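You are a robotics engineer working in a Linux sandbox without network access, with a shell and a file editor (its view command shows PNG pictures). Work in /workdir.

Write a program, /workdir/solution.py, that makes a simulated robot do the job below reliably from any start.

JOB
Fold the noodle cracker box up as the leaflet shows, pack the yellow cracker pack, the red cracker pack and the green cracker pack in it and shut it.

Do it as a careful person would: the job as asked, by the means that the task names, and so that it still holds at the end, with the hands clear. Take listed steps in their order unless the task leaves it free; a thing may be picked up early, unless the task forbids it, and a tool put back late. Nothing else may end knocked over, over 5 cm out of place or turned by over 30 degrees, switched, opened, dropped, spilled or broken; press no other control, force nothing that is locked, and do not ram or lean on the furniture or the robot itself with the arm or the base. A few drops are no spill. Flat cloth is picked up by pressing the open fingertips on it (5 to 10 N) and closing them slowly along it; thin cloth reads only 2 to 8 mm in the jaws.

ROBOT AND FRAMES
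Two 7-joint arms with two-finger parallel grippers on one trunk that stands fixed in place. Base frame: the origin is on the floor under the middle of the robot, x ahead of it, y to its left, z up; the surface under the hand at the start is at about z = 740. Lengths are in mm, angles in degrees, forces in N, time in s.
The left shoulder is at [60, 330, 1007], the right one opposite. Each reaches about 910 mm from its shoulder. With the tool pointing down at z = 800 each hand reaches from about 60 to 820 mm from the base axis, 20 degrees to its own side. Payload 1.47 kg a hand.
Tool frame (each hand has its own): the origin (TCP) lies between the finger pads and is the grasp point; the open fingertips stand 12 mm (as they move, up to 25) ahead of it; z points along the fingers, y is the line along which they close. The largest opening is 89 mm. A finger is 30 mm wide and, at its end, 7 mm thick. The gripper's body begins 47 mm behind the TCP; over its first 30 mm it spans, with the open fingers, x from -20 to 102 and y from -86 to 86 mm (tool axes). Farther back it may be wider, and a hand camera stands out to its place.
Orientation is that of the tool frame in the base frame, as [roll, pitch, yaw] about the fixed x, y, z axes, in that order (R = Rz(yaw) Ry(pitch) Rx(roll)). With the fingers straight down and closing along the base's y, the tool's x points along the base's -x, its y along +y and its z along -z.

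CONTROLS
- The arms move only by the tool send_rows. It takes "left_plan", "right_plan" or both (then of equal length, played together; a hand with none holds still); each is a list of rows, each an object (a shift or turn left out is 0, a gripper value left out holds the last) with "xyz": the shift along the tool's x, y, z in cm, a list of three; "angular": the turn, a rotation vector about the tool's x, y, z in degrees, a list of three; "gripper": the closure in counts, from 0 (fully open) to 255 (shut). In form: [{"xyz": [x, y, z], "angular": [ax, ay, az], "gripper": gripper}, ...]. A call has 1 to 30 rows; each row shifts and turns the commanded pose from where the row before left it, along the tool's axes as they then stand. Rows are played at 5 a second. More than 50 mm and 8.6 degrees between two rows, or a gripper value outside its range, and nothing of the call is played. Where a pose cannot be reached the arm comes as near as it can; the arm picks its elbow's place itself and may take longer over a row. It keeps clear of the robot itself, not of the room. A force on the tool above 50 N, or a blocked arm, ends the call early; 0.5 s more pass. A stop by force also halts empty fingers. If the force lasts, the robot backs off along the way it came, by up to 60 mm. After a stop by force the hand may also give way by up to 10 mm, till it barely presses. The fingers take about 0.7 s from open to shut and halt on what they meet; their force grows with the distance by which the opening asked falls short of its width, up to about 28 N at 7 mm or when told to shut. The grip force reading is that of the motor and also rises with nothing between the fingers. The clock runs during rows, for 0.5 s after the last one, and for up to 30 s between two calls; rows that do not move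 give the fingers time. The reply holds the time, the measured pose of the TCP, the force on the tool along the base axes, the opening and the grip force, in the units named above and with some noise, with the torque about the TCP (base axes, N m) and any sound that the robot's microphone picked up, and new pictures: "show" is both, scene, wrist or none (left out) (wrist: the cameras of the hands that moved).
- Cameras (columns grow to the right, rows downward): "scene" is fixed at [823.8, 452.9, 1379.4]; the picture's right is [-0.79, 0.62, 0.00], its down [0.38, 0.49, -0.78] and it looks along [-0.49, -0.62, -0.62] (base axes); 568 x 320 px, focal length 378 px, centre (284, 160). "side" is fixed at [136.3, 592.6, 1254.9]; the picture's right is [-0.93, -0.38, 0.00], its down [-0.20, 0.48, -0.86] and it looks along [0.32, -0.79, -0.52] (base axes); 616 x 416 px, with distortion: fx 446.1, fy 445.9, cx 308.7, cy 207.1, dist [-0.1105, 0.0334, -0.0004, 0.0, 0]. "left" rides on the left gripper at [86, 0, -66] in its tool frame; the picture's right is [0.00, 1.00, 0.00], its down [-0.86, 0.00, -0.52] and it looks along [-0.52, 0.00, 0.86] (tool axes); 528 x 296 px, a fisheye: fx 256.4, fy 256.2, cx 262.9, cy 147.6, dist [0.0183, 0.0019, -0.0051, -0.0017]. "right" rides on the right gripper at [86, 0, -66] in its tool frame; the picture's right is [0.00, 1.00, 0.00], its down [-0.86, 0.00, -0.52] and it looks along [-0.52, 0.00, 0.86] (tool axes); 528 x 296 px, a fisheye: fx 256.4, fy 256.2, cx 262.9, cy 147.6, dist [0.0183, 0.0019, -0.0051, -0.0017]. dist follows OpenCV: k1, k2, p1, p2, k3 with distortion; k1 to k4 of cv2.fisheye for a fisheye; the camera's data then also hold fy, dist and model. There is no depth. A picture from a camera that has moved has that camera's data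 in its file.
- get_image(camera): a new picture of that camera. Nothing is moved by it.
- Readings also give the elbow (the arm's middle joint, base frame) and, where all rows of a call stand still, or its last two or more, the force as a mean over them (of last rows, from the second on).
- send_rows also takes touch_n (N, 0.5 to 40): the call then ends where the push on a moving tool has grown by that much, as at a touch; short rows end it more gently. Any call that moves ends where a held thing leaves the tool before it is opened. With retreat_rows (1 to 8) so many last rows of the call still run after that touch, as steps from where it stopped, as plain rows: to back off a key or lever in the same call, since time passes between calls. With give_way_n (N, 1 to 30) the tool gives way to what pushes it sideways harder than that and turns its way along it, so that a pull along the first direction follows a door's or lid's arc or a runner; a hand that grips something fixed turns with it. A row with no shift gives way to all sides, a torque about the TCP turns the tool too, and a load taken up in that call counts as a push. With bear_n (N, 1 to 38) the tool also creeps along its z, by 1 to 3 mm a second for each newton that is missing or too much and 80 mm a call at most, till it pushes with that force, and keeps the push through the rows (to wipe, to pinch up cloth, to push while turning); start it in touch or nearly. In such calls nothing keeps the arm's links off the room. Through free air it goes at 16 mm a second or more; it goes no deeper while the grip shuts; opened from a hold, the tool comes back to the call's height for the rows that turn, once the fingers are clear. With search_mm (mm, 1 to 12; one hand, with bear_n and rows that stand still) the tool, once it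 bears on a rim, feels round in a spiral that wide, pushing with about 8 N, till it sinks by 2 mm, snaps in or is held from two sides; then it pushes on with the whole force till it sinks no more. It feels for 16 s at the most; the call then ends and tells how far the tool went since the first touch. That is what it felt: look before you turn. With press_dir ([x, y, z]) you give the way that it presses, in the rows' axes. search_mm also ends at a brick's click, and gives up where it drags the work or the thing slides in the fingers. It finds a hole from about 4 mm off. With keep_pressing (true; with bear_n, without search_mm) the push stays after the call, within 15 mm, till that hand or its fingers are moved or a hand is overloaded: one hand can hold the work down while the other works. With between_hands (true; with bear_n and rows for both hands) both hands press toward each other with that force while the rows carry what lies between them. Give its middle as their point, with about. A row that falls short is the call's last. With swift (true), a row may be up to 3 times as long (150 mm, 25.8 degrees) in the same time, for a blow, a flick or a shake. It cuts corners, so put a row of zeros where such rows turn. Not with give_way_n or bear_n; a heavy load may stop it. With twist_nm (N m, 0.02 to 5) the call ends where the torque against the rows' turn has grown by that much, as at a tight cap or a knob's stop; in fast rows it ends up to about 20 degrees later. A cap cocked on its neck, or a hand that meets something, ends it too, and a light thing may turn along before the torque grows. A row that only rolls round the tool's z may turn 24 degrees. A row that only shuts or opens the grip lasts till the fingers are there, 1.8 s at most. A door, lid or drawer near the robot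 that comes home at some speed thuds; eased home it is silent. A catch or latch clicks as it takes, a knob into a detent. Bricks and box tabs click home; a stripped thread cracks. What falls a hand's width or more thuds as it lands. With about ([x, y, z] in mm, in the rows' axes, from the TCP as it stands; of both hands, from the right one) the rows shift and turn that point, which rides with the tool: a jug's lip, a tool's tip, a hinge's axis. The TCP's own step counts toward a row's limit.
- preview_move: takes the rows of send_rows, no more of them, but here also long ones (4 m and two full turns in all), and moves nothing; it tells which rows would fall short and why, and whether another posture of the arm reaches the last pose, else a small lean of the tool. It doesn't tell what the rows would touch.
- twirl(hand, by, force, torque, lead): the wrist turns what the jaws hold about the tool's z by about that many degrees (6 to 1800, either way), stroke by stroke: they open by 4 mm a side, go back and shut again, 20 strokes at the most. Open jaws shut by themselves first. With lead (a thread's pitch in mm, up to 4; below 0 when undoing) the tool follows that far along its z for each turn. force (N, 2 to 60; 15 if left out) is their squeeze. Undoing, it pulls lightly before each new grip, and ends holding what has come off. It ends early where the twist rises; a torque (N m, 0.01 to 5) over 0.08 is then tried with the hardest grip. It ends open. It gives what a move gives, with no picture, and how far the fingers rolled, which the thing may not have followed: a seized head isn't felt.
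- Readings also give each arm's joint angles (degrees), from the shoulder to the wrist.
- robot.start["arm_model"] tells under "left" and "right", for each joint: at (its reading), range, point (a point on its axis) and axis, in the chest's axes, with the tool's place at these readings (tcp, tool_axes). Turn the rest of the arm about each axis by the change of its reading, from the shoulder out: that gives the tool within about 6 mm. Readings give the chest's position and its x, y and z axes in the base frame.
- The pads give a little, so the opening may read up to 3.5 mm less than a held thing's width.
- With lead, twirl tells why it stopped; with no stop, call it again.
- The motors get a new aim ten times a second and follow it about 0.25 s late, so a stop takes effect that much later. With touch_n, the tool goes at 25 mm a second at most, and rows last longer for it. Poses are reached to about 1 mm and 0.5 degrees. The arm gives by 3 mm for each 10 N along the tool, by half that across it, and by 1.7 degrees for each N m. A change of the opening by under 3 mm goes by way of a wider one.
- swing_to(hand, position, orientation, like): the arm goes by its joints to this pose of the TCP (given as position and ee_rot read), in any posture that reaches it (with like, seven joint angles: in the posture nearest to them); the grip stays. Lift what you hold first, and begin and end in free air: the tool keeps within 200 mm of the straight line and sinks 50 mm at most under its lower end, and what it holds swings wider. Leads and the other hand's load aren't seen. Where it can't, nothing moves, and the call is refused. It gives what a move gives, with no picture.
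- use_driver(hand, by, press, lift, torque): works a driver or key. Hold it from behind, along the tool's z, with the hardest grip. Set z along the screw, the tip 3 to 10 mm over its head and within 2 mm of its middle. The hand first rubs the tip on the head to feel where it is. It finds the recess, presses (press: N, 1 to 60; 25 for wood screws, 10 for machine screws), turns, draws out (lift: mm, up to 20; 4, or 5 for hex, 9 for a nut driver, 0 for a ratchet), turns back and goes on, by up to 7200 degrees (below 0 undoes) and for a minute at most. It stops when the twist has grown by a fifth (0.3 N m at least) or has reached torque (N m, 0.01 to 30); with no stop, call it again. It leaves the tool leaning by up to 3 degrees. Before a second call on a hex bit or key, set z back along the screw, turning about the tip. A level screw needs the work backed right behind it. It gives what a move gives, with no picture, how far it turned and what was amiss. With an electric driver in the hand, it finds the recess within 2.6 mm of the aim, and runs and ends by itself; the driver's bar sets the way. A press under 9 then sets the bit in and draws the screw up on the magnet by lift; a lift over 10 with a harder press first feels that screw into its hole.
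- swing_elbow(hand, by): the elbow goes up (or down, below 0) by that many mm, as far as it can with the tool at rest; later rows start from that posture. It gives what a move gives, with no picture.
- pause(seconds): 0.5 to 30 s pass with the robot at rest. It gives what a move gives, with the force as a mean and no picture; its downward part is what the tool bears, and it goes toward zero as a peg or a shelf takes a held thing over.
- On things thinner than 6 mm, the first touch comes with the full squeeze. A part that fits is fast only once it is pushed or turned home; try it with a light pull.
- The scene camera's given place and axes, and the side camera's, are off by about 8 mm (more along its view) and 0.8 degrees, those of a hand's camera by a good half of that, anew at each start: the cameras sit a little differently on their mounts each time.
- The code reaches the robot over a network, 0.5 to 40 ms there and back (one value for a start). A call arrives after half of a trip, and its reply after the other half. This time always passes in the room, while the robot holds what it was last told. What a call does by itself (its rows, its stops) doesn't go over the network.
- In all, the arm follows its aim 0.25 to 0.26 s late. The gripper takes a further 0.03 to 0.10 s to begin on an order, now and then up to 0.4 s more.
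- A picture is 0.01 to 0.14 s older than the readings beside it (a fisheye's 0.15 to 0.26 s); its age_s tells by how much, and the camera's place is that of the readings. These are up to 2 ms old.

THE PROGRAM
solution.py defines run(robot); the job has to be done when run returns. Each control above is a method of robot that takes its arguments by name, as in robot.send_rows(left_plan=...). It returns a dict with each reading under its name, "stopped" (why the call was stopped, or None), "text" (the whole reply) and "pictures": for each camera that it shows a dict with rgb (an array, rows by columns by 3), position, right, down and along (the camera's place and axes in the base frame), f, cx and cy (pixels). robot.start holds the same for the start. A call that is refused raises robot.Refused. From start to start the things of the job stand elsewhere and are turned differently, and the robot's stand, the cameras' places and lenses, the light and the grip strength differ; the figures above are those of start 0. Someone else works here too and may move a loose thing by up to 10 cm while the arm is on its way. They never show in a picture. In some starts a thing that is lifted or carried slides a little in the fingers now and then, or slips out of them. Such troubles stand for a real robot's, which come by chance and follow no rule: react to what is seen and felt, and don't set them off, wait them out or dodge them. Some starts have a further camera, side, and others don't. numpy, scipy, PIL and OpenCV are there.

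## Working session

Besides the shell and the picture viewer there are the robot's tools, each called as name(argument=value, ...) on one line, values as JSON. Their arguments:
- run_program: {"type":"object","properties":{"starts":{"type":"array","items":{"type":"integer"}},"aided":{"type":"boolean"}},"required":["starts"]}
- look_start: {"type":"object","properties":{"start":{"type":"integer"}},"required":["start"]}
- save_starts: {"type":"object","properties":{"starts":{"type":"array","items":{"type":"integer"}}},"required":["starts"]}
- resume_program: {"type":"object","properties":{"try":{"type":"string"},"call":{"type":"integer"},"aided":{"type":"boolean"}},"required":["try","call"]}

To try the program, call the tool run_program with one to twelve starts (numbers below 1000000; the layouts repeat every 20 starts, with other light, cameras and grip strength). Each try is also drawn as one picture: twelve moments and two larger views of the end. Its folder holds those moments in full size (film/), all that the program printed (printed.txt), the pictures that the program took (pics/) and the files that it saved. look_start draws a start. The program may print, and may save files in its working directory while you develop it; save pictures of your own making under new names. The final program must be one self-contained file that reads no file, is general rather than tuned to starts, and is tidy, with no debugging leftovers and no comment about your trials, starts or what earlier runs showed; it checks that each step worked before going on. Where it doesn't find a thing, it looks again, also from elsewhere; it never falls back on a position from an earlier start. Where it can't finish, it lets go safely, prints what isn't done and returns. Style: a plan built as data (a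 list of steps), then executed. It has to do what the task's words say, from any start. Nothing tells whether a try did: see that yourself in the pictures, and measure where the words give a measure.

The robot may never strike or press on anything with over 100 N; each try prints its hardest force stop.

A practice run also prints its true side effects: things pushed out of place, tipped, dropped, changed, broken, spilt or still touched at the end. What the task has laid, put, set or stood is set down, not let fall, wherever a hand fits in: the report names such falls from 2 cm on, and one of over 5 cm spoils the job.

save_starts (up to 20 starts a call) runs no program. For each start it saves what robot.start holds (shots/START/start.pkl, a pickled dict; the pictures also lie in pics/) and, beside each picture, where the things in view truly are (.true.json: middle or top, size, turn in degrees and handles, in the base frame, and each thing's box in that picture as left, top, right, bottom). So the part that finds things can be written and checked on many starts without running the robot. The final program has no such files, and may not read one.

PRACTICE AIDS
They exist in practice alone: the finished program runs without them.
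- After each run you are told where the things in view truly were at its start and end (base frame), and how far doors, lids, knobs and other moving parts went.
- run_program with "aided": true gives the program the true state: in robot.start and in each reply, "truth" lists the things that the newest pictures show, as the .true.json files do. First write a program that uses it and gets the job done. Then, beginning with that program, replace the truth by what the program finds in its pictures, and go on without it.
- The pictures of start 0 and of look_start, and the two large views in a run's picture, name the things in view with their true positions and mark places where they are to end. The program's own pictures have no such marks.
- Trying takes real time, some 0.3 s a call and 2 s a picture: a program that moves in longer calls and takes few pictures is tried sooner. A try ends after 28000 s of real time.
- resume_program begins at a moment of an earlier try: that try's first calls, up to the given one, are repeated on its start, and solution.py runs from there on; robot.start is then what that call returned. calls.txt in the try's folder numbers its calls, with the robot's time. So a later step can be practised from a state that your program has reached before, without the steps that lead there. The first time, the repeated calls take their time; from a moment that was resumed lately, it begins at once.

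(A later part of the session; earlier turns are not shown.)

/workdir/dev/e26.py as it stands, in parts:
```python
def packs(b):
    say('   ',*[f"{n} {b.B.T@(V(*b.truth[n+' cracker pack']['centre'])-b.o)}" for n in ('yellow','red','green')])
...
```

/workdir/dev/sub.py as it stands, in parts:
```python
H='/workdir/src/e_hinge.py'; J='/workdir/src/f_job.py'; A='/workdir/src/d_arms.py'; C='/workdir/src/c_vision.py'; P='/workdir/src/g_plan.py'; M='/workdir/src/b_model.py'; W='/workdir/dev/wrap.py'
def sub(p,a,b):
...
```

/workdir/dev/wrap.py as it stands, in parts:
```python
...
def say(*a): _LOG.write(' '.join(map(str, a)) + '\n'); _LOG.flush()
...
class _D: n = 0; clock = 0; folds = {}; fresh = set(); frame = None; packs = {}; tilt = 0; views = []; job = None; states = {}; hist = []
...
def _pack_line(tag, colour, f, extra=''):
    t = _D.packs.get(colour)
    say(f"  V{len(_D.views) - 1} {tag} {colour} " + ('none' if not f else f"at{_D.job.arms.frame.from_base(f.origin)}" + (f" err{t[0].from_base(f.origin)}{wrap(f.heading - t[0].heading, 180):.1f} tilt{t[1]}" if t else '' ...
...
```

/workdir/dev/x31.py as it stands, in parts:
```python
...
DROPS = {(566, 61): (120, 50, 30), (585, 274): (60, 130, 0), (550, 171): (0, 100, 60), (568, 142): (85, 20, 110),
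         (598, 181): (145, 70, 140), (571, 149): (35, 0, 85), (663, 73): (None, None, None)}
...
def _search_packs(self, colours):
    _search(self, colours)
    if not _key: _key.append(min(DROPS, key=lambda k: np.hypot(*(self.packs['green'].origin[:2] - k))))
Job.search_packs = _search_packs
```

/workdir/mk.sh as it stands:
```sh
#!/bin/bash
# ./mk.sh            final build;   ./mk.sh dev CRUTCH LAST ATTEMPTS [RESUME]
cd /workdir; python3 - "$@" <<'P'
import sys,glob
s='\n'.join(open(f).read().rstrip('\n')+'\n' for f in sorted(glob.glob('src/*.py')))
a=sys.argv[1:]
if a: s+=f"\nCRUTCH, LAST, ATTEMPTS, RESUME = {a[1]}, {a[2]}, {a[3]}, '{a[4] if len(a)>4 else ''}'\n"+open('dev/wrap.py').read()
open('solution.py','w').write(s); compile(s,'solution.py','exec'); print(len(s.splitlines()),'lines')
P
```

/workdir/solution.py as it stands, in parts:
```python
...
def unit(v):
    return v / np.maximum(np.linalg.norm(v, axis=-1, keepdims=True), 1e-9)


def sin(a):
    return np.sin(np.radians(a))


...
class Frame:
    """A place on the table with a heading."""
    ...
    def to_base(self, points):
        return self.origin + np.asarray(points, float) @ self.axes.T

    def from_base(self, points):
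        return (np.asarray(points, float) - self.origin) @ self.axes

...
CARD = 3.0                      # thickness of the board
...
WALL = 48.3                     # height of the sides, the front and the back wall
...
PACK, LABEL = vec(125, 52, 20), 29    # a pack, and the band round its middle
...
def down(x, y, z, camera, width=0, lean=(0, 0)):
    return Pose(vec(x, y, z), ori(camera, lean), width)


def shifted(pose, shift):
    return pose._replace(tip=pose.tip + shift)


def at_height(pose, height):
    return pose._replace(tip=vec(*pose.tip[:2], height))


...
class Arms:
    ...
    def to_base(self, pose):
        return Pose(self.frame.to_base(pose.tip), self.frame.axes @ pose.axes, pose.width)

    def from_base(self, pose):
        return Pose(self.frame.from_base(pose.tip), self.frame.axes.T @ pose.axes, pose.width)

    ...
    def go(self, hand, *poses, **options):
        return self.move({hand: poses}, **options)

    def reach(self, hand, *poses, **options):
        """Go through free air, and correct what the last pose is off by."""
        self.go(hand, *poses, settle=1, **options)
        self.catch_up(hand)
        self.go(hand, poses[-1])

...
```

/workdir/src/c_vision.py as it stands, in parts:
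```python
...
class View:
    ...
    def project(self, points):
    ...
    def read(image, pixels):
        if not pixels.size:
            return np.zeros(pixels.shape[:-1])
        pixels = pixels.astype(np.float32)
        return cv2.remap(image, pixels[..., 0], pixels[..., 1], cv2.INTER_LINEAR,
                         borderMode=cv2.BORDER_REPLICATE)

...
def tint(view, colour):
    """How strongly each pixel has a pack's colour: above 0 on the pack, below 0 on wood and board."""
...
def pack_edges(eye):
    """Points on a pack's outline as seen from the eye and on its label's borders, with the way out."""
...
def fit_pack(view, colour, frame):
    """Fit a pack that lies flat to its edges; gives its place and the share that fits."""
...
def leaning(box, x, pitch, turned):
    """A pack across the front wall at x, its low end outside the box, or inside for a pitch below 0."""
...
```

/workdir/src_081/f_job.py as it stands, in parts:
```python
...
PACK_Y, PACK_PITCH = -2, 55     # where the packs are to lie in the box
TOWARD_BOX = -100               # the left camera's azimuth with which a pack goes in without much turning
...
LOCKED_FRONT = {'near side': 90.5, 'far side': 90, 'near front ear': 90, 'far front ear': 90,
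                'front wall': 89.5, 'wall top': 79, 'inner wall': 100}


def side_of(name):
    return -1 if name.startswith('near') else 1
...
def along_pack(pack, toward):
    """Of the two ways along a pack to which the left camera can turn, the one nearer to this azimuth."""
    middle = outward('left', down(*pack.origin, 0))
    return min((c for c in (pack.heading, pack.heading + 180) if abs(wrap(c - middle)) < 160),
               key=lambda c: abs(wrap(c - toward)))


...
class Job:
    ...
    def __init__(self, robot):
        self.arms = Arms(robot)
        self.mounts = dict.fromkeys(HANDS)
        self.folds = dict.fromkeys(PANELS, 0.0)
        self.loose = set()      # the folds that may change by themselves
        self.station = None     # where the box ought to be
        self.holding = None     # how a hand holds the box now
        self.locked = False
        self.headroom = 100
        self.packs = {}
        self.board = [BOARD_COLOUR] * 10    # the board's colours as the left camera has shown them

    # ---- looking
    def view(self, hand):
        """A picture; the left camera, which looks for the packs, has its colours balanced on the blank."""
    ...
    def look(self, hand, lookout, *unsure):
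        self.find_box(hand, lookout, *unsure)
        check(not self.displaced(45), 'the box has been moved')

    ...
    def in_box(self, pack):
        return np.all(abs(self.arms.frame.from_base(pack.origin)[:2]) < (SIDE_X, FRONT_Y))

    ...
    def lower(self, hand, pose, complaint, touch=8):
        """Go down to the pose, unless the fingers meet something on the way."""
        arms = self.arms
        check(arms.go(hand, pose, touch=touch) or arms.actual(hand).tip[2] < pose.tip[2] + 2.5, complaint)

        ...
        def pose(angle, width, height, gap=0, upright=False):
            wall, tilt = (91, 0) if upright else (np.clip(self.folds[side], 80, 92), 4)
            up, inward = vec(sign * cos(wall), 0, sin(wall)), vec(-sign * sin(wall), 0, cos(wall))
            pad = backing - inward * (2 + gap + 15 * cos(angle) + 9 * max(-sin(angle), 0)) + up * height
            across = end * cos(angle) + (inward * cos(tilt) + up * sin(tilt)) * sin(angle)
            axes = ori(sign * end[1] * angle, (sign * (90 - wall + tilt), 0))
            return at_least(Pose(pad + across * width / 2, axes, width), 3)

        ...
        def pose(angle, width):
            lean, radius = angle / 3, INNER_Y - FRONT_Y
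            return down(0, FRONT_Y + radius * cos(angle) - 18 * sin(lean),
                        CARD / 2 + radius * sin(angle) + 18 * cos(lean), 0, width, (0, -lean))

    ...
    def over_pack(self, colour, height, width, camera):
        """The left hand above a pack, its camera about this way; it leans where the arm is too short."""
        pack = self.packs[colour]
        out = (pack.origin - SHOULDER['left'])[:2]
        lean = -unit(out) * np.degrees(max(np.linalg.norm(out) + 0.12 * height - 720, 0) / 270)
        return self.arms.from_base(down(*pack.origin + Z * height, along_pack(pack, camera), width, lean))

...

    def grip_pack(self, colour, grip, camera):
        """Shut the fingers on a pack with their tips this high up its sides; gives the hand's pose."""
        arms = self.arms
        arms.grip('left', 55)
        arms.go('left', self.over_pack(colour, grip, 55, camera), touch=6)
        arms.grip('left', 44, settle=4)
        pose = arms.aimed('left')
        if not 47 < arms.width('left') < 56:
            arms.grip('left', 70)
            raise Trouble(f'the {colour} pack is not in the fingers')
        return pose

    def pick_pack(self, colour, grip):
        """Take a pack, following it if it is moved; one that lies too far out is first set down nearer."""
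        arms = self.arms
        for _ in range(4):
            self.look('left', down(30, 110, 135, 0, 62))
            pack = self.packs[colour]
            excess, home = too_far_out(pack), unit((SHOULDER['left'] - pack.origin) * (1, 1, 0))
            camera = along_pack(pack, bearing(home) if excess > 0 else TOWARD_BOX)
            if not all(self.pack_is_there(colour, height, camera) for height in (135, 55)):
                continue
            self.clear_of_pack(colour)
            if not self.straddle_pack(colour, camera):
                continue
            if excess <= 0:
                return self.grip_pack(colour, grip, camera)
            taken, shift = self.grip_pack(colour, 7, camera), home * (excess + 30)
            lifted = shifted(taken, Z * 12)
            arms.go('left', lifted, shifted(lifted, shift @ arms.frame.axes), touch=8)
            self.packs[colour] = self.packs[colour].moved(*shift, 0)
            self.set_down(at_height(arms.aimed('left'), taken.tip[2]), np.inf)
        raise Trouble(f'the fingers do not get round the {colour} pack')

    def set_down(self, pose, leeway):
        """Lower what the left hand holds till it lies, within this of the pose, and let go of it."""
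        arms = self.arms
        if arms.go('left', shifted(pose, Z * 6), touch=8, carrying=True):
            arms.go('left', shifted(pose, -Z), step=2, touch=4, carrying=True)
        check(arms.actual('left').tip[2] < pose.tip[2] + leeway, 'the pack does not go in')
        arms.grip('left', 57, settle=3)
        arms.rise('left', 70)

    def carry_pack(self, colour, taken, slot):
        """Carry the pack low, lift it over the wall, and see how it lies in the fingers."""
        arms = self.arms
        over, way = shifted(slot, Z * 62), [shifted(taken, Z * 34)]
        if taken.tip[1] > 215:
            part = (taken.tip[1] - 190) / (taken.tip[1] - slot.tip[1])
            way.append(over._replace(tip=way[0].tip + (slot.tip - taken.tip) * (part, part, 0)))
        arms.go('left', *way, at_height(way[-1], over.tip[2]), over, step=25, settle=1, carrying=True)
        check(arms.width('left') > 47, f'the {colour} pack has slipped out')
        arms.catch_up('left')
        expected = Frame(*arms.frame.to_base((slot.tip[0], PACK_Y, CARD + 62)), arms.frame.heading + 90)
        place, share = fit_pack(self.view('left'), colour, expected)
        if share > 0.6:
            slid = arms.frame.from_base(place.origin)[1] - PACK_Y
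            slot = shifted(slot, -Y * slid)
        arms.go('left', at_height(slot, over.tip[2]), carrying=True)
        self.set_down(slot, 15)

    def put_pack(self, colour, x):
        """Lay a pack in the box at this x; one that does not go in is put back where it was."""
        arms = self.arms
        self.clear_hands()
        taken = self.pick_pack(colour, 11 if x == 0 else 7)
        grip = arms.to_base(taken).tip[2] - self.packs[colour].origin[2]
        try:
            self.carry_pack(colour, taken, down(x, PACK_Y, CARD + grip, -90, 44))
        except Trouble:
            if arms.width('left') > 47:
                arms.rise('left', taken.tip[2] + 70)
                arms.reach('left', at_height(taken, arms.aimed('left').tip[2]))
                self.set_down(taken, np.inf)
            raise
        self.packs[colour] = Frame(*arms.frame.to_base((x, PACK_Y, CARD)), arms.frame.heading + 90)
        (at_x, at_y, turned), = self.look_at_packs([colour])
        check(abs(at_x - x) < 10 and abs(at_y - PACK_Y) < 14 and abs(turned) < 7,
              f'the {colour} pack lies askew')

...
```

```bash
cd /workdir; cat src/d_arms.py; sed -n 265,390p src/c_vision.py
```

```text
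# --------------------------------------------------------------- the arms

HANDS = ('left', 'right')
OTHER = {'left': 'right', 'right': 'left'}
SHOULDER = {'left': vec(60, 330, 0), 'right': vec(60, -330, 0)}
TABLE = 740

Pose = namedtuple('Pose', 'tip axes width')     # tip: midway between the fingertips


def down(x, y, z, camera, width=0, lean=(0, 0)):
    return Pose(vec(x, y, z), ori(camera, lean), width)


def shifted(pose, shift):
    return pose._replace(tip=pose.tip + shift)


def at_height(pose, height):
    return pose._replace(tip=vec(*pose.tip[:2], height))


def at_least(pose, height):
    """The pose, raised till the lowest corner of its fingers is this high."""
    lowest = pose.tip[2] - abs(pose.axes[2, :2]) @ (14.5, pose.width / 2 + 5)
    return shifted(pose, Z * max(height - lowest, 0))


def pad_pose(point, axes, width, facing):
    """The pose in which the finger whose pad faces this way ends at the point."""
    across = axes[:, 1] * np.sign(axes[:, 1] @ facing)
    return Pose(point + across * width / 2, axes, width)


def finger_length(width):
    """How far the fingertips stand ahead of the TCP."""
    return np.sqrt(55 ** 2 - (width / 2 - 8.5) ** 2) - 29.8


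def tcp(pose):
    return pose.tip - pose.axes[:, 2] * finger_length(pose.width)


def outward(hand, pose):
    """The bearing of the wrist from the shoulder; the camera cannot turn through its opposite."""
    return bearing(pose.tip - pose.axes[:, 2] * 270 - SHOULDER[hand])


def coordinates(hand, pose):
    """A pose as numbers between which the hand can go straight."""
    camera, lean = azimuth_and_lean(pose.axes)
    middle = outward(hand, pose)
    return np.r_[pose.tip, middle + wrap(camera - middle), pose.width, lean]


def stretched(hand, pose):
    """The pose, leaned where a raised hand would swing the upper arm out behind the shoulder."""
    least = np.interp(pose.tip[2] - TABLE, (45, 60, 100, 180, 240), (212, 228, 260, 290, 300))
    wrist = (pose.tip - pose.axes[:, 2] * 270 - SHOULDER[hand]) * (1, 1, 0)
    lean = np.degrees(max(least - np.linalg.norm(wrist), 0) / 270)
    return pose._replace(axes=turn(np.cross(Z, unit(wrist)) * lean) @ pose.axes)


def rows_at_once(goals):
    """How many rows to send in one call; long turns in the air are split, as they swing the elbows."""
    spins = np.cumsum([max(abs(rotvec(a[hand].axes.T @ b[hand].axes)[2]) * (b[hand].tip[2] > TABLE + 90)
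                           for hand in b) for a, b in zip(goals, goals[1:])])
    return min(30, len(spins), int(np.searchsorted(spins, 60)) + 1)


def counts(width):
    """The gripper's closure for this opening."""
    return int(np.clip(round((88.7 - width) / 0.348), 0, 255))


def rows_through(poses, asked):
    """Rows from pose to pose, and the opening last asked for.

    The opening changes in steps, since a small change would go by way of a wider one.
    """
    rows = []
    for before, after in zip(poses, poses[1:]):
        rows.append({'xyz': (before.axes.T @ (tcp(after) - tcp(before)) / 10).tolist(),
                     'angular': rotvec(before.axes.T @ after.axes).tolist()})
        if abs(after.width - asked) > 3.2 and not 0.01 < abs(after.width - poses[-1].width) <= 3.2:
            asked = after.width
            rows[-1]['gripper'] = counts(asked)
    return rows, asked


class Arms:
    """Moves the hands.  It takes and gives poses and forces in its frame, which is the box's."""

    def __init__(self, robot):
        self.robot, self.reply, self.heard = robot, robot.start, ''
        self.frame = Frame(0, 0, TABLE, 0)
        self.aim = {hand: self.measured(hand, self.width(hand)) for hand in HANDS}
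        self.asked = dict.fromkeys(HANDS, np.inf)

    def call(self, control, **arguments):
        try:
            self.reply = getattr(self.robot, control)(**arguments)
        except self.robot.Refused as refusal:
            raise Trouble(f'the robot refused a move: {refusal}') from None
        self.heard += self.reply.get('heard') or ''

    def to_base(self, pose):
        return Pose(self.frame.to_base(pose.tip), self.frame.axes @ pose.axes, pose.width)

    def from_base(self, pose):
        return Pose(self.frame.from_base(pose.tip), self.frame.axes.T @ pose.axes, pose.width)

    def width(self, hand):
        return self.reply[f'{hand}_grip_width']

    def measured(self, hand, width):
        axes = Rotation.from_euler('xyz', self.reply[f'{hand}_ee_rot'], degrees=True).as_matrix()
        return Pose(self.reply[f'{hand}_position'] + axes[:, 2] * finger_length(width), axes, width)

    def actual(self, hand):
        return self.from_base(self.measured(hand, self.width(hand)))

    def aimed(self, hand):
        return self.from_base(self.aim[hand])

    def force(self, hand):
        return self.reply.get(f'{hand}_mean force', self.reply[f'{hand}_wrist_force']) @ self.frame.axes

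    def torque(self, hand):
        return self.reply[f'{hand}_torque'] @ self.frame.axes

    def pressing(self, hand):
        return f'{hand}_still pressing with' in self.reply

    def resync(self, *hands):
        """Take the measured pose as the one from which the next rows start."""
        for hand in hands:
            self.aim[hand] = self.measured(hand, self.aim[hand].width)

    def catch_up(self, *hands):
        """Resync hands in free air, once they have caught up with their aim."""
        if any(np.linalg.norm(self.actual(hand).tip - self.aimed(hand).tip) > 3 for hand in hands):
            self.call('send_rows', **{f'{hand}_plan': [{}] for hand in hands})
        self.resync(*hands)

    def subdivide(self, goals, step, sweep):
        last, poses = self.aim, []
        for goal in goals:
            ends = {hand: (coordinates(hand, last[hand]), coordinates(hand, goal[hand])) for hand in goal}
            rows = max(max(np.linalg.norm(b[:3] - a[:3]) / step,
                           (abs(b[3] - a[3]) + np.linalg.norm(b[5:] - a[5:])) / sweep)
                       for a, b in ends.values())
            count = max(1, int(np.ceil(rows - 1e-3)))
            for part in np.arange(1, count + 1) / count:
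                between = {hand: a + (b - a) * part for hand, (a, b) in ends.items()}
                poses.append({hand: down(*c[:5], c[5:]) for hand, c in between.items()})
            last = goal
        return poses

    def move(self, ways, step=40, sweep=8, settle=0, touch=None, carrying=False):
        """Take each hand through its poses, all in step; False if a touch ended the move."""
        goals = [dict(zip(ways, map(self.to_base, poses))) for poses in zip(*ways.values())]
        goals += goals[-1:] * settle
        for _ in range(20):
            for _ in range(2):
                goals = self.subdivide([{hand: stretched(hand, goal[hand]) for hand in ways}
                                        for goal in goals], step, sweep)
            plans, count = {}, rows_at_once([self.aim] + goals)
            for hand in ways:
                plans[f'{hand}_plan'], self.asked[hand] = rows_through(
                    [self.aim[hand]] + [goal[hand] for goal in goals[:count]], self.asked[hand])
            self.call('send_rows', **plans, **({'touch_n': touch} if touch else {}))
            stop = self.reply['stopped'] or ''
            row = re.search(r'row (\d+)', stop)
            played = min(int(row.group(1)), count) if row else count
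            self.aim.update(goals[played - 1])
            short = any('out of reach' in key for key in self.reply)
            if stop or short:
                self.resync(*ways)
                self.asked.update(dict.fromkeys(ways, np.inf))
            if 'as was asked' in stop:
                return False
            check(not stop or ('held thing' in stop and not carrying), stop)
            if short:
                raise OutOfReach('a pose is out of reach')
            for hand in ways:
                if self.aim[hand].tip[2] > TABLE + 90:
                    self.raise_elbow(hand)
            goals = goals[played - bool(stop):]
            if not goals:
                return True
        raise Trouble('a move does not come to its end')

    def go(self, hand, *poses, **options):
        return self.move({hand: poses}, **options)

    def reach(self, hand, *poses, **options):
        """Go through free air, and correct what the last pose is off by."""
        self.go(hand, *poses, settle=1, **options)
        self.catch_up(hand)
        self.go(hand, poses[-1])

    def rise(self, hand, height):
        pose = self.aimed(hand)
        if pose.tip[2] < height - 5:
            self.go(hand, at_height(pose, height))
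            self.catch_up(hand)

    def travel(self, hand, goal, height, settle=0):
        """Rise to this height, cross over, and come down at the goal."""
        self.rise(hand, height)
        over = [at_height(goal, height)] if goal.tip[2] < height else []
        self.go(hand, *over, goal, settle=settle)
        self.catch_up(hand)

    def grip(self, hand, width, settle=2):
        self.go(hand, self.aimed(hand)._replace(width=width), settle=settle)

    def swing(self, hand, pose, joints):
        self.grip(hand, pose.width, settle=0)
        pose = self.to_base(pose)
        angles = Rotation.from_matrix(pose.axes).as_euler('xyz', degrees=True)
        self.call('swing_to', hand=hand, position=tcp(pose).tolist(), orientation=angles.tolist(),
                  like=joints)
        self.resync(hand)

    def raise_elbow(self, hand, inside=130, outside=60):
        """Bring an elbow that has drifted sideways back over its arm, away from the walls."""
        across = outward(hand, self.aim[hand]) + 90 * np.sign(SHOULDER[hand][1])
        aside = (self.reply[f'{hand}_elbow'] - SHOULDER[hand]) @ vec(cos(across), sin(across), 0)
        if not -inside < aside < outside:
            self.call('swing_elbow', hand=hand, by=300)

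    def keep_pressing(self, hand, force):
        """Press straight down and stay so; the arm is drawn in by what the load bends it out."""
        pose = self.aim[hand]
        inward = -unit((pose.tip - SHOULDER[hand]) * (1, 1, 0))
        draw = {'xyz': (pose.axes.T @ inward * force * 0.0028).tolist()}
        self.call('send_rows', **{f'{hand}_plan': [{}] * 2 + [draw] * 5 + [{}] * 3},
                  bear_n=force, keep_pressing=True, press_dir=(-pose.axes[2]).tolist())
        self.resync(hand)

    def drag(self, hand, force, shift):
        """Bear on something with the fingertips and draw it along."""
        count = int(np.linalg.norm(shift) / 2) + 1
        step = {'xyz': (self.aimed(hand).axes.T @ shift / 10 / count).tolist()}
        self.call('send_rows', **{f'{hand}_plan': [{}] * 5 + [step] * count + [{}] * 2}, bear_n=force)
        self.resync(hand)

    def pause(self, seconds):
        if seconds:
            self.call('pause', seconds=seconds)

    def view(self, hand, mount):
        """A picture from this hand's camera, with balls that cover what the hands hide."""
        picture = self.robot.get_image(camera=hand)['pictures'][hand]
        blobs = []
        for which in HANDS:
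            pose = self.measured(which, self.width(which))
            balls = [((0, sign * (pose.width / 2 + y), -z), radius) for sign in (1, -1)
                     for y, z, radius in ((4, 8, 18), (8, 28, 22), (12, 55, 28))]
            balls.append(((0, 0, -98), 45))
            if which != hand:
                balls += [((86, 0, -103), 42), ((0, 0, -163), 65), ((0, 0, -243), 75), ((0, 0, -323), 90)]
            blobs += [(pose.tip + pose.axes @ centre, radius) for centre, radius in balls]
        return View(hand, picture, blobs, mount)

    fit = fit_from(frame, folds)
    if fit.share < 0.8 or refolded(fit):
        fit = max(fit, fit_anywhere(folds), key=merit)
    if refolded(fit):
        changed = {fold: fit.folds[fold] for name in unsure for fold in other_folds(name)[0]}
        fit = max(fit, fit_anywhere({**folds, **changed}), key=merit)
    return fit


def board_colours(view, frame):
    """The flat blank's colours in the picture, where it is not burnt out; green counts as 1."""
    points = frame.to_base([[(x, y, CARD) for x in range(-90, 91, 10)] for y in range(-290, 180, 10)])
    colours = view.read(view.rgb, view.project(points))[view.shows(points)]
    colours = colours[(colours.max(axis=1) < 245) & (colours[:, 1] > 60)]
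    return colours / colours[:, 1:2]


def tint(view, colour):
    """How strongly each pixel has a pack's colour: above 0 on the pack, below 0 on wood and board."""
    red, green, blue = cv2.split(cv2.GaussianBlur(view.rgb * np.float32(view.gains), (0, 0), 0.7))
    excess, neutral = {
        'yellow': (np.minimum(green, np.minimum(3 * green - 1.5 * red, 4 * red - 3.3 * green)) - blue, 0.12),
        'red': (red - 1.5 * np.maximum(green, blue) + 0.5 * blue, 0.14),
        'green': (green - np.maximum(red, 0.8 * blue), 0.01),
    }[colour]
    return np.clip((excess / (red + green + blue + 20) - neutral) * 1000, -70, 200)


def pack_edges(eye):
    """Points on a pack's outline as seen from the eye and on its label's borders, with the way out."""
    points, outs = [], []
    for out, half, along, length in ((X, PACK[0] / 2, Y, PACK[1]), (Y, PACK[1] / 2, X, PACK[0]),
                                     (X, LABEL / 2, Y, PACK[1])):
        for sign in (1, -1):
            height = 0 if half > LABEL / 2 and sign * eye @ out > half else PACK[2]
            for s in np.linspace(-0.42, 0.42, 16):
                points.append(sign * half * out + s * length * along + height * Z)
                outs.append(sign * out)
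    return np.array(points), np.array(outs)


def fit_pack(view, colour, frame):
    """Fit a pack that lies flat to its edges; gives its place and the share that fits."""
    image, share = tint(view, colour), 0
    scale = np.clip(view.picture['f'] / np.linalg.norm(view.eye - frame.origin), 1, 1.7)
    for reach in scale * vec(13, 9, 6, 4, 2.5, 2.5):
        points, outs = pack_edges(frame.from_base(view.eye))
        seen = view.shows(frame.to_base(points))
        if seen.sum() < 36:
            return frame, 0
        points, outs = points[seen], outs[seen]
        pixels = view.project(frame.to_base(points))
        normals = unit(view.project(frame.to_base(points + np.cross(outs, Z))) - pixels)[:, ::-1] * (1, -1)
        normals *= np.sign(np.sum(normals * (view.project(frame.to_base(points + outs)) - pixels),
                                  axis=1))[:, None]
        offsets, contrast = view.find_steps(image + 170, pixels, normals, reach)
        targets = pixels + normals * np.where(contrast > 0.08, offsets, 50)[:, None]

        def residuals(values):
            moved = frame.moved(*values[:2], 0, values[2]).to_base(points + outs * (*values[3:], 0))
            return np.sum((view.project(moved) - targets) * normals, axis=1)

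        values = solve(residuals, np.zeros(5), vec(20, 20, 10, 0.5, 1), 0.7 * reach)
        share = np.sum(abs(residuals(values)) < 1.6 * scale) / (seen.sum() + 0.15 * np.sum(~seen))
        frame = frame.moved(*values[:2], 0, values[2])
    return frame, share


def find_pack(view, colour, middle, reach):
    """The place of a pack that lies within reach of middle, or None."""
    cell, half = 3, 78
    image, valid = view.from_above(tint(view, colour), middle + Z * PACK[2] * 0.6, reach + half, cell)
    image = np.clip(cv2.dilate(image, np.ones((2, 2))), 0, 50) / 50 * valid.astype(np.float32)
    steps, headings, scores = np.arange(-half, half + 1, cell), range(0, 180, 6), []
    for heading in headings:
        along = abs(steps[None] * cos(heading) + steps[:, None] * sin(heading))
        across = abs(steps[:, None] * cos(heading) - steps[None] * sin(heading))
        outside = np.maximum(along - PACK[0] / 2, across - PACK[1] / 2)
        tray = (outside < 0) & (np.hypot(along - 36, across) > 20)
        ring = (outside > 5) & (outside < 14)
        shape = np.float32(tray / tray.sum() - ring / ring.sum())
        scores.append(cv2.matchTemplate(image, shape, cv2.TM_CCORR))
    score, best = np.max(scores, axis=0), np.argmax(scores, axis=0)
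    found, least = None, 0.63
    for _ in range(4):
        _, top, _, (column, row) = cv2.minMaxLoc(score)
        if top < 0.25 or least > 0.9:
            break
        place = middle + (column * cell - reach, row * cell - reach, 0)
        frame, share = fit_pack(view, colour, Frame(*place, headings[best[row, column]]))
        if share > least:
            found, least = frame, share
        cv2.circle(score, (column, row), 15, 0, -1)
    return found



def leaning(box, x, pitch, turned):
    """A pack across the front wall at x, its low end outside the box, or inside for a pitch below 0."""
    side, rim = np.sign(pitch), WALL + CARD / 2
    slope = Frame(x, 83 + 5 * side, rim, 90 * side + turned, abs(pitch))
    to_ground = (rim - CARD * (side < 0)) / sin(slope.pitch)
    middle = slope.to_base(X * (to_ground - PACK[0] / 2))
    return Frame(*box.to_base(middle), box.heading + slope.heading, slope.pitch)


def find_leaning_pack(view, colour, box):
    """The place of a pack that leans on the box's front wall, or None."""
    image = np.clip(cv2.dilate(tint(view, colour), np.ones((2, 2))), 0, 50) / 50
    edges, outs = pack_edges(Z)
    samples = np.array([edges[:64] - 3 * outs[:64], edges[:64] + 14 * outs[:64] - Z * PACK[2] / 2])
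    places, guesses = np.arange(-84, 85, 4), []
    for pitch in (*range(-44, -21, 2), *range(22, 45, 2)):
        for turned in range(-32, 33, 8):
            points = leaning(box, 0, pitch, turned).to_base(samples)[:, None] + np.outer(
                places, box.axes[:, 0])[:, None]
            rim, beside = (np.mean(view.read(image, view.project(p)), axis=1) for p in points)
            guesses.append((max(rim - beside), places[np.argmax(rim - beside)], pitch, turned))
    found, least = None, 0.63
    for score, *guess in sorted(guesses)[-8:]:
        start = leaning(box, *guess)
        frame, share = fit_pack(view, colour, start)
        if score > 0.25 and share > least and abs(box.from_base(frame.origin) - box.from_base(start.origin))[1] < 6:
            found, least = frame, share
    return found
```

```bash
cd /workdir; (time python3 dev/evl.py 076 neg) 2>&1 | tail; python3 dev/evl.py 081 | cut -c1-150
```

```text
0 of 552

real	1m44.542s
user	1m43.501s
sys	0m0.644s
081_start1 55 _carry_pa yellow err [-0.6 -0.6  0.9] 0.1 pitch 30 29 share 0.90 flat None 0.3s
081_start1 56 find_box: yellow err [-2.   1.  -0.8] -0.7 pitch 28 29 share 0.91 flat None 0.3s
081_start1 57 find_box: yellow err [-0.9  0.6 -0.8] 0.6 pitch 28 29 share 0.91 flat None 0.3s
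081_start1 58 pack_is_t yellow err [ 0.2  0.1 -0.8] 0.3 pitch 28 29 share 1.00 flat None 0.3s
081_start1 59 search_pa yellow err [ 0.5  3.5 -0.8] 0.5 pitch 28 29 share 0.77 flat None 0.3s
081_start10 73 _carry_pa red err [-0.5 -1.3  1.8] -0.0 pitch 40 38 share 0.82 flat None 0.3s
081_start10 74 find_box: red err [ 0.8 -0.4  3.3] -1.2 pitch 42 38 share 0.71 flat None 0.3s
081_start10 75 find_box: red err [-0.1 -1.5  0.4] -1.6 pitch 38 38 share 0.80 flat None 0.3s
081_start10 76 pack_is_t red none
081_start10 77 search_pa red err [-0.3  2.3  0.4] 0.3 pitch 38 38 share 0.80 flat 0.65 0.3s
081_start11 55 _carry_pa yellow err [-1.2  0.5  0.2] 0.2 pitch 34 34 share 0.82 flat None 0.3s
081_start11 56 find_box: yellow err [-1.3  0.5  0.2] 0.6 pitch 34 34 share 0.94 flat None 0.3s
081_start11 57 find_box: yellow err [-1.  -0.1  0.2] 1.3 pitch 34 34 share 0.93 flat None 0.3s
081_start11 58 pack_is_t yellow err [ 0.7  0.7 -1.4] 0.5 pitch 32 34 share 1.00 flat None 0.3s
081_start11 59 search_pa yellow err [-1.3  1.2  0.2] 0.2 pitch 34 34 share 0.88 flat None 0.3s
081_start14 55 _carry_pa yellow err [-0.9  0.2  0.6] 0.2 pitch 24 23 share 0.92 flat None 0.3s
081_start14 56 find_box: yellow err [-1.5  0.1  0.6] 1.1 pitch 24 23 share 0.96 flat None 0.3s
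081_start14 57 find_box: yellow err [-1.7 -0.4  0.6] 0.8 pitch 24 23 share 0.92 flat None 0.3s
081_start14 58 pack_is_t yellow err [-0.8  0.5  0.6] -0.1 pitch 24 23 share 0.95 flat None 0.3s
081_start14 59 search_pa yellow err [0.1 1.  0.6] -0.1 pitch 24 23 share 0.91 flat None 0.3s
081_start17 55 _carry_pa yellow err [ 0.7  1.  -0.6] -0.2 pitch 26 26 share 0.98 flat None 0.3s
081_start17 56 find_box: yellow err [ 2.   2.  -0.6] 0.6 pitch 26 26 share 0.98 flat None 0.3s
081_start17 57 find_box: yellow err [ 1.4  1.  -0.6] 0.7 pitch 26 26 share 0.93 flat None 0.3s
081_start17 58 pack_is_t yellow none
081_start17 59 search_pa yellow err [-0.6  4.9  1.2] 0.7 pitch 28 26 share 0.86 flat None 0.2s
081_start4 55 _carry_pa yellow err [-0.3  0.9 -0.8] -0.4 pitch 34 35 share 0.92 flat None 0.3s
081_start4 56 find_box: yellow err [1.2 1.  2.4] -2.0 pitch 38 35 share 1.00 flat None 0.3s
081_start4 57 find_box: yellow err [0.7 0.7 0.8] -1.2 pitch 36 35 share 0.88 flat None 0.3s
081_start4 58 pack_is_t yellow none
081_start4 59 search_pa yellow err [0.4 2.4 0.8] -0.1 pitch 36 35 share 0.94 flat None 0.3s
081_start4 98 _carry_pa red none
081_start4 99 find_box: red err [ 0.3  0.7 -0.6] -1.4 pitch 26 26 share 0.94 flat None 0.3s
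081_start4 100 find_box: red err [-0.   1.  -0.6] -1.0 pitch 26 26 share 1.00 flat None 0.3s
081_start4 101 pack_is_t red err [-0.3  2.1 -0.6] -0.4 pitch 26 26 share 0.81 flat None 0.3s
081_start4 102 search_pa red err [-1.3  2.1 -0.6] -0.2 pitch 26 26 share 0.92 flat 0.68 0.3s
0 of 0
```

```bash
cd /workdir; python3 - <<'P'
import re
p='src/c_vision.py'; s=open(p).read()
old=s[s.index('def leaning(box'):]
new='''def leaning(box, x, pitch, turned):
    """A pack across the front wall at x, its low end outside the box, or inside for a pitch below 0."""
    side, rim = np.sign(pitch), WALL + CARD / 2
    slope = Frame(x, 83 + 5 * side, rim, 90 * side + turned, abs(pitch))
    to_ground = (rim - CARD * (side < 0)) / sin(slope.pitch)
    middle = slope.to_base(X * (to_ground - PACK[0] / 2))
    return Frame(*box.to_base(middle), box.heading + slope.heading, slope.pitch)


def find_leaning_pack(view, colour, box):
    """The place of a pack that leans on the box's front wall, or None."""
    image = np.clip(cv2.dilate(tint(view, colour), np.ones((2, 2))), 0, 50) / 50
    edges, outs = (part[:64] for part in pack_edges(Z))
    samples = np.array([edges - 3 * outs, edges + 14 * outs - Z * PACK[2] / 2])
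    places, guesses = np.arange(-84, 85, 4), []
    shifts = np.outer(places, box.axes[:, 0])[:, None]
    for pitch in (*range(-44, -21, 2), *range(22, 45, 2)):
        for turned in range(-32, 33, 8):
            rim, beside = (np.mean(view.read(image, view.project(points + shifts)), axis=1)
                           for points in leaning(box, 0, pitch, turned).to_base(samples))
            guesses.append((max(rim - beside), places[np.argmax(rim - beside)], pitch, turned))
    found, least = None, 0.63
    for score, *guess in sorted(guesses)[-8:]:
        start = leaning(box, *guess)
        frame, share = fit_pack(view, colour, start)
        if score > 0.25 and share > least and abs((frame.origin - start.origin) @ box.axes[:, 1]) < 6:
            found, least = frame, share
    return found
'''
s=s.replace(old,new).replace('    return found\n\n\n\ndef leaning','    return found\n\n\ndef leaning')
s=s.replace('"""Fit a pack that lies flat to its edges; gives its place and the share that fits."""','"""Fit a pack to its edges, at this height and pitch; gives its place and the share that fits."""')
open(p,'w').write(s)

p='src/f_job.py'; s=open(p).read()
def rep(a,b):
    global s
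    assert s.count(a)==1,(s.count(a),a); s=s.replace(a,b)
rep('''                'front wall': 89.5, 'wall top': 79, 'inner wall': 100}
''','''                'front wall': 89.5, 'wall top': 79, 'inner wall': 100}

Grasp = namedtuple('Grasp', 'pose height slant')    # the hand, how high up a pack and how aslant it grips
''')
rep('''        self.packs = {}
''','''        self.packs = {}
        self.carried = set()    # the packs that have been on their way to the box
''')
rep('''    def grip_pack(self, colour, grip, camera):
        """Shut the fingers on a pack with their tips this high up its sides; gives the hand's pose."""
        arms = self.arms
        arms.grip('left', 55)
        arms.go('left', self.over_pack(colour, grip, 55, camera), touch=6)
''','''    def grip_pack(self, colour, goal):
        """Take the fingers, which are astride a pack, on to the goal and shut them; gives their pose."""
        arms = self.arms
        arms.grip('left', 55)
        arms.go('left', goal._replace(width=55), touch=6)
''')
rep('''            if excess <= 0:
                return self.grip_pack(colour, grip, camera)
            taken, shift = self.grip_pack(colour, 7, camera), home * (excess + 30)
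            lifted = shifted(taken, Z * 12)
''','''            taken = self.grip_pack(colour, self.over_pack(colour, 7 if excess > 0 else grip, 55, camera))
            if excess <= 0:
                return Grasp(taken, self.packs[colour].from_base(arms.to_base(taken).tip)[2], 0)
            lifted, shift = shifted(taken, Z * 12), home * (excess + 30)
''')
rep('''    def set_down(self, pose, leeway):''','''    def pick_leaning_pack(self, colour):
        """Take a pack that has slipped out and leans on the front wall; None if it does not."""
        arms = self.arms
        self.look('left', down(30, 110, 135, 0, 62))
        pack = find_leaning_pack(self.view('left'), colour, arms.frame)
        if not pack:
            return None
        slant = 0.7 * pack.pitch * self.in_box(pack)    # keeps the camera off the back wall
        camera, lean = along_pack(pack, TOWARD_BOX), unit(pack.axes[:2, 2]) * (pack.pitch - slant)
        above, astride, goal = (arms.from_base(down(*pack.to_base(Z * height), camera, 64, lean))
                                for height in (60, 15, 11))
        arms.reach('left', at_height(above, 135), above)
        self.lower('left', astride, f'the fingers do not get round the {colour} pack')
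        return Grasp(self.grip_pack(colour, goal), 11, slant)

    def set_down(self, pose, leeway):''')
rep('''            way.append(over._replace(tip=way[0].tip + (slot.tip - taken.tip) * (part, part, 0)))
''','''            way.append(over._replace(tip=way[0].tip + (slot.tip - taken.tip) * (part, part, 0)))
        elif taken.tip[2] > 25:     # from the wall, above which it is first turned level
            way.append(over._replace(tip=way[0].tip + Z * 8))
''')
rep('''        taken = self.pick_pack(colour, 11 if x == 0 else 7)
        grip = arms.to_base(taken).tip[2] - self.packs[colour].origin[2]
        try:
            self.carry_pack(colour, taken, down(x, PACK_Y, CARD + grip, -90, 44))
''','''        grasp = colour in self.carried and self.pick_leaning_pack(colour)
        taken, height, slant = grasp or self.pick_pack(colour, 11 if x == 0 else 7)
        self.carried.add(colour)
        try:
            self.carry_pack(colour, taken, down(x, PACK_Y, CARD + height, -90, 44, (0, slant)))
''')
open(p,'w').write(s)
P
./mk.sh; awk 'length>110{print FILENAME": "FNR}' solution.py; python3 dev/evl.py 081 | grep -c none; cat dev/wrap.py | head -120
```

```text
1891 lines
4

# ======================= development wrapper =======================
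import pickle, sys, traceback, time
np.set_printoptions(suppress=True, precision=1, linewidth=250)
_LOG = open('log.txt', 'a')
def say(*a): _LOG.write(' '.join(map(str, a)) + '\n'); _LOG.flush()
_TN = {'right side':'near side','left side':'far side','right front ear':'near front ear','left front ear':'far front ear','front wall':'front wall','wall top':'wall top','inner wall':'inner wall','right back ear':'near back ear','left back ear':'far back ear','back wall':'back wall','lid':'lid','right lid wing':'near wing','left lid wing':'far wing','lid flap':'flap'}
_SH = dict(zip(_TN.values(), 'NS FS NFE FFE FW WT IW NBE FBE BW LID NW FWG FL'.split()))
class _D: n = 0; clock = 0; folds = {}; fresh = set(); frame = None; packs = {}; tilt = 0; views = []; job = None; states = {}; hist = []
def _take(rep):
    _D.clock = rep.get('clock', _D.clock); _D.fresh = set()
    for t in rep.get('truth') or []:
        n = t['name'].replace('noodle cracker box ', '')
        if n in _TN and 'now' in t: _D.folds[_TN[n]] = t['now']; _D.fresh.add(_TN[n])
        if t['name'] == 'noodle cracker box': _D.frame = Frame(*t['centre'][:2], 740, t['yaw'] % 360 - 180); _D.tilt = t['tilt']
        if t['name'].endswith('cracker pack'): _D.packs[t['name'].split()[0]] = (Frame(*t['centre'][:2], t['centre'][2] - 10, t['yaw']), t['tilt'])
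def _where():
    f = [s for s in traceback.extract_stack() if s.name not in ('move','go','reach','call','rise','grip','travel','pause','catch_up','_where','send','<lambda>','both','view','_view','_find_box','press')]
    return f"{f[-1].name[:11]}:{f[-1].lineno}"
def _truth(a):
    if not _D.frame: return ''
    return f" box{a.frame.from_base(_D.frame.origin)[:2]}{wrap(_D.frame.heading - a.frame.heading):.0f}" + (f"/{_D.tilt}" if _D.tilt else '') + ' ' + ' '.join(f"{_SH[k]}{'=' if k in _D.fresh else '?'}{_D.folds[k]:.0f}" for k in _SH if abs(_D.folds.get(k, 0)) > 0.6 and not (_D.job.locked and k in LOCKED_FRONT and k != 'wall top'))
_call = Arms.call
def call(self, control, **kw):
    _call(self, control, **kw); _D.n += 1; r = self.reply; _take(r)
    hs = [h for h in HANDS if h + '_plan' in kw or kw.get('hand') == h] or HANDS
    line = f"{_D.n:3d} {_D.clock:4.0f} {_where():16s}" + ''.join(f" {h[0].upper()}{self.actual(h).tip} F{self.force(h)} w{self.width(h):.0f}" for h in hs) + _truth(self)
    for h in hs:
        q = np.array(r[h + '_joint angles']); m = np.minimum(q - [-175,-116,-175,-3,-175,-95,-175], [175,118,175,181,175,178,175] - q)
        if m.min() < 4: line += f' {h[0]}j{m.argmin() + 1}={q[m.argmin()]}'
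        if control == 'swing_elbow' or (q[1] < -44 and abs(q[2]) < 90) or abs(q[5]) < 9: line += f' {h[0]}q{q[:6].round().astype(int)}'
    for k in r:
        if 'out of reach' in k and control != 'swing_elbow': line += ' REACH ' + k[:5] + str(r[k])[:90]
    if r.get('stopped'): line += ' STOP' + r['stopped'][10:70]
    if r.get('heard'): line += ' HEARD ' + r['heard']
    if r['right_elbow'][1] < -445 or r['left_elbow'][1] > 520: line += f" ELBOW {r['left_elbow'][1]:.0f} {r['right_elbow'][1]:.0f}"
    if 'leant' in r['text']: line += ' LEANT ' + re.search(r'.*leant.*', r['text']).group(0)
    if 'raise_back' in line and 'right' in hs: line += f" rq{np.round(r['right_joint angles'][:3]).astype(int)}"
    if control == 'swing_elbow' and 'ELBOW' not in line: return
    say(line)
Arms.call = call
_view0 = Arms.view
class _R:
    def __init__(s, r): s.r = r; s.start = r.start; s.Refused = r.Refused
    def __getattr__(s, k): return getattr(s.r, k)
    def get_image(s, **kw):
        rep = s.r.get_image(**kw); _D.n += 1; _take(rep); return rep
def _view(self, hand, mount):
    v = _view0(self, hand, mount); j = _D.job
    p = dict(v.picture); p['rgb'] = cv2.imencode('.png', np.asarray(p['rgb']))[1]
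    T = lambda f: f and (*f.origin, f.heading)
    _D.views.append(dict(n=_D.n, where=_where(), hand=hand, picture=p, blobs=v.blobs, mount=mount, frame=T(self.frame), folds=dict(j.folds), loose=sorted(j.loose), tframe=T(_D.frame), tfolds=dict(_D.folds), fresh=set(_D.fresh), tpacks={c: (T(f), t) for c, (f, t) in _D.packs.items()}, packs={c: T(f) for c, f in j.packs.items()}))
    return v
Arms.view = _view
_measure = measure_box
def measure_box(view, frame, folds, loose, unsure):
    t0 = time.time(); fit = _measure(view, frame, folds, loose, unsure); _D.views[-1]['unsure'] = unsure
    try: return _judge(view, frame, fit, loose, unsure, t0)
    except Exception: say('!! wrapper', traceback.format_exc()); return fit
def _judge(view, frame, fit, loose, unsure, t0):
    line = f"  V{len(_D.views) - 1} {view.hand[0]} share {fit.share:.2f} n{fit.count} {time.time() - t0:.1f}s"
    bad = False
    if _D.frame:
        e = _D.frame.from_base(fit.frame.origin)[:2]; a = wrap(fit.frame.heading - _D.frame.heading); line += f" err{e}{a:.1f}"
        bad = np.abs(e).max() > (5 if view.calibrated else 14) or abs(a) > 2.5 or fit.share <= 0.5
    for name in loose:
        if name in unsure or name in ('back wall', 'lid') or (name.endswith(' side') and 'front wall' in unsure):
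            t = _D.folds.get(name) if name in _D.fresh else None
            off = t is not None and abs(t - fit.folds[name]) > (12 if name == 'inner wall' else 7); bad |= off
            line += f" {_SH[name]}{'*' * (name in unsure)}{fit.folds[name]:.0f}" + (f"({t:.0f})" if t is not None else '') + '!' * bool(off)
    say(line + ' BAD' * bool(bad))
    if bad and CRUTCH:
        return Fit(Frame(*_D.frame.origin[:2], frame.origin[2], _D.frame.heading), {**fit.folds, **{k: _D.folds[k] for k in _D.fresh}}, 1, 100)
    return fit
_fit_box = fit_box
def fit_box(views, *a, **k):
    fit = _fit_box(views, *a, **k)
    if len(views) > 1 and _D.frame: say(f"  CAL {len(views)} share {fit.share:.2f} n{fit.count} err{_D.frame.from_base(fit.frame.origin)[:2]}{wrap(fit.frame.heading - _D.frame.heading):.1f}", a[3])
    return fit
_fit_pack = fit_pack; _depth = [0]
_find_pack = find_pack
def _pack_line(tag, colour, f, extra=''):
    t = _D.packs.get(colour)
    say(f"  V{len(_D.views) - 1} {tag} {colour} " + ('none' if not f else f"at{_D.job.arms.frame.from_base(f.origin)}" + (f" err{t[0].from_base(f.origin)}{wrap(f.heading - t[0].heading, 180):.1f} tilt{t[1]}" if t else '')) + extra)
def find_pack(view, colour, middle, reach):
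    _depth[0] += 1; f = _find_pack(view, colour, middle, reach); _depth[0] -= 1
    if not f or reach > 200: _pack_line('find', colour, f)
    return f
def fit_pack(view, colour, frame):
    f, s = _fit_pack(view, colour, frame)
    if not _depth[0]: _pack_line('fit', colour, f, f' share {s:.2f}')
    return f, s
def _state(j):
    T = lambda f: f and (*f.origin, f.heading)
    return dict(mounts=j.mounts, folds=dict(j.folds), loose=set(j.loose), station=T(j.station), holding=j.holding and tuple(j.holding) if isinstance(j.holding, tuple) else j.holding, locked=j.locked, headroom=j.headroom, packs={c: T(f) for c, f in j.packs.items()}, frame=T(j.arms.frame), aim={h: tuple(p) for h, p in j.arms.aim.items()}, pos=j.arms.reply['left_position'], q=j.arms.reply['right_joint angles'], n=_D.n, tfolds=dict(_D.folds))
def _restore(j, s):
    F = lambda t: t and Frame(*t)
    j.mounts, j.folds, j.loose, j.station, j.locked, j.headroom = s['mounts'], s['folds'], s['loose'], F(s['station']), s['locked'], s['headroom']
    j.holding = Hold(*s['holding']) if isinstance(s['holding'], tuple) else s['holding']
    j.packs = {c: F(t) for c, t in s['packs'].items()}; j.arms.frame = F(s['frame']); j.arms.aim = {h: Pose(*p) for h, p in s['aim'].items()}; _D.n = s['n']; _D.folds.update(s['tfolds'])
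def _save(): pickle.dump(dict(views=_D.views, states=_D.states), open('log.pkl', 'wb'))
_init = Job.__init__
def _job_init(self, robot):
    _init(self, _R(robot)); _D.job = self; _take(robot.start)
    if robot.start['clock'] > 1:
        import glob
        best = min(((np.abs(np.subtract(s['pos'], robot.start['left_position'])).sum() + np.abs(np.subtract(s['q'], robot.start['right_joint angles'])).sum(), k, i, s)
                    for i, f in enumerate(sorted(glob.glob(f'/workdir/runs/{RESUME}*/log.pkl'))) for k, s in pickle.load(open(f, 'rb'))['states'].items() if abs(s['clock'] - robot.start['clock']) < 8), key=lambda t: t[:3])
        _restore(self, best[3]); _take(robot.start); say('resumed at step', best[1], 'mismatch', best[0])
        PLAN[:] = [s for s in PLAN if _ALL.index(s) >= best[1]]
Job.__init__ = _job_init
_ALL = list(PLAN); PLAN[:] = PLAN[:LAST + 1]
_attempt = attempt
def attempt(job, goal, *rest):
    k = [s[0] for s in _ALL].index(goal); _D.states[k] = dict(_state(job), clock=_D.clock); _save()
    say(f"## {k} {goal} call {_D.n} t {_D.clock:.0f} frame {job.arms.frame.origin} {job.arms.frame.heading:.1f}" + _truth(job.arms))
    return _attempt(job, goal, *rest)
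_print = print
def print(*a): say('!!', *a)
_run = run
```

```bash
cd /workdir; sed -e 's/^DROPS = .*$/DROPS = {}/' -e '/^         (598, 181)/d' dev/x31.py > dev/x32.py
python3 - <<'P'
p='/workdir/dev/x32.py'; s=open(p).read()
s=s.replace("    if not _key: _key.append(min(DROPS, key=lambda k: np.hypot(*(self.packs['green'].origin[:2] - k))))",
"    if not _key:\n        _key.append(0); DROPS[0] = np.random.default_rng(int(self.packs['green'].origin[:2] @ (7, 13))).uniform(25, 140, 3).round(); say('DROPS', DROPS[0])")
s+='''
_flp = find_leaning_pack
def find_leaning_pack(view, colour, box):
    _depth[0] += 1; f = _flp(view, colour, box); _depth[0] -= 1
    _pack_line('LEANING', colour, f, f' pitch {f.pitch}' if f else f' true tilt {_D.packs[colour][1]}')
    return f
'''
open(p,'w').write(s)
P
./mk.sh dev 0 22 4; cat dev/x32.py >> solution.py; python3 -c "import ast;ast.parse(open('/workdir/solution.py').read())"; tail -32 solution.py | head -12
```

```text
2020 lines
        j = _D.job; _D.states[LAST + 1] = dict(_state(j), clock=_D.clock); _save()
        say('## end', f'{_D.clock:.0f}', _truth(j.arms), {c: (j.arms.frame.from_base(f.origin), t) for c, (f, t) in _D.packs.items()}, 'mounts', j.mounts)
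    except Exception: say('!! CRASH', traceback.format_exc())

# ---- injected slips late in the carry (first attempt for each pack)
DROPS = {}
_done = set(); _carry = Job.carry_pack; _key = []
def _carry_pack(self, colour, taken, slot):
    y = DROPS[_key[0]][list(('yellow', 'red', 'green')).index(colour)]
    if y is None or colour in _done: return _carry(self, colour, taken, slot)
    _done.add(colour); arms = self.arms
    over = shifted(slot, Z * 62); way = [shifted(taken, Z * 34)]
```

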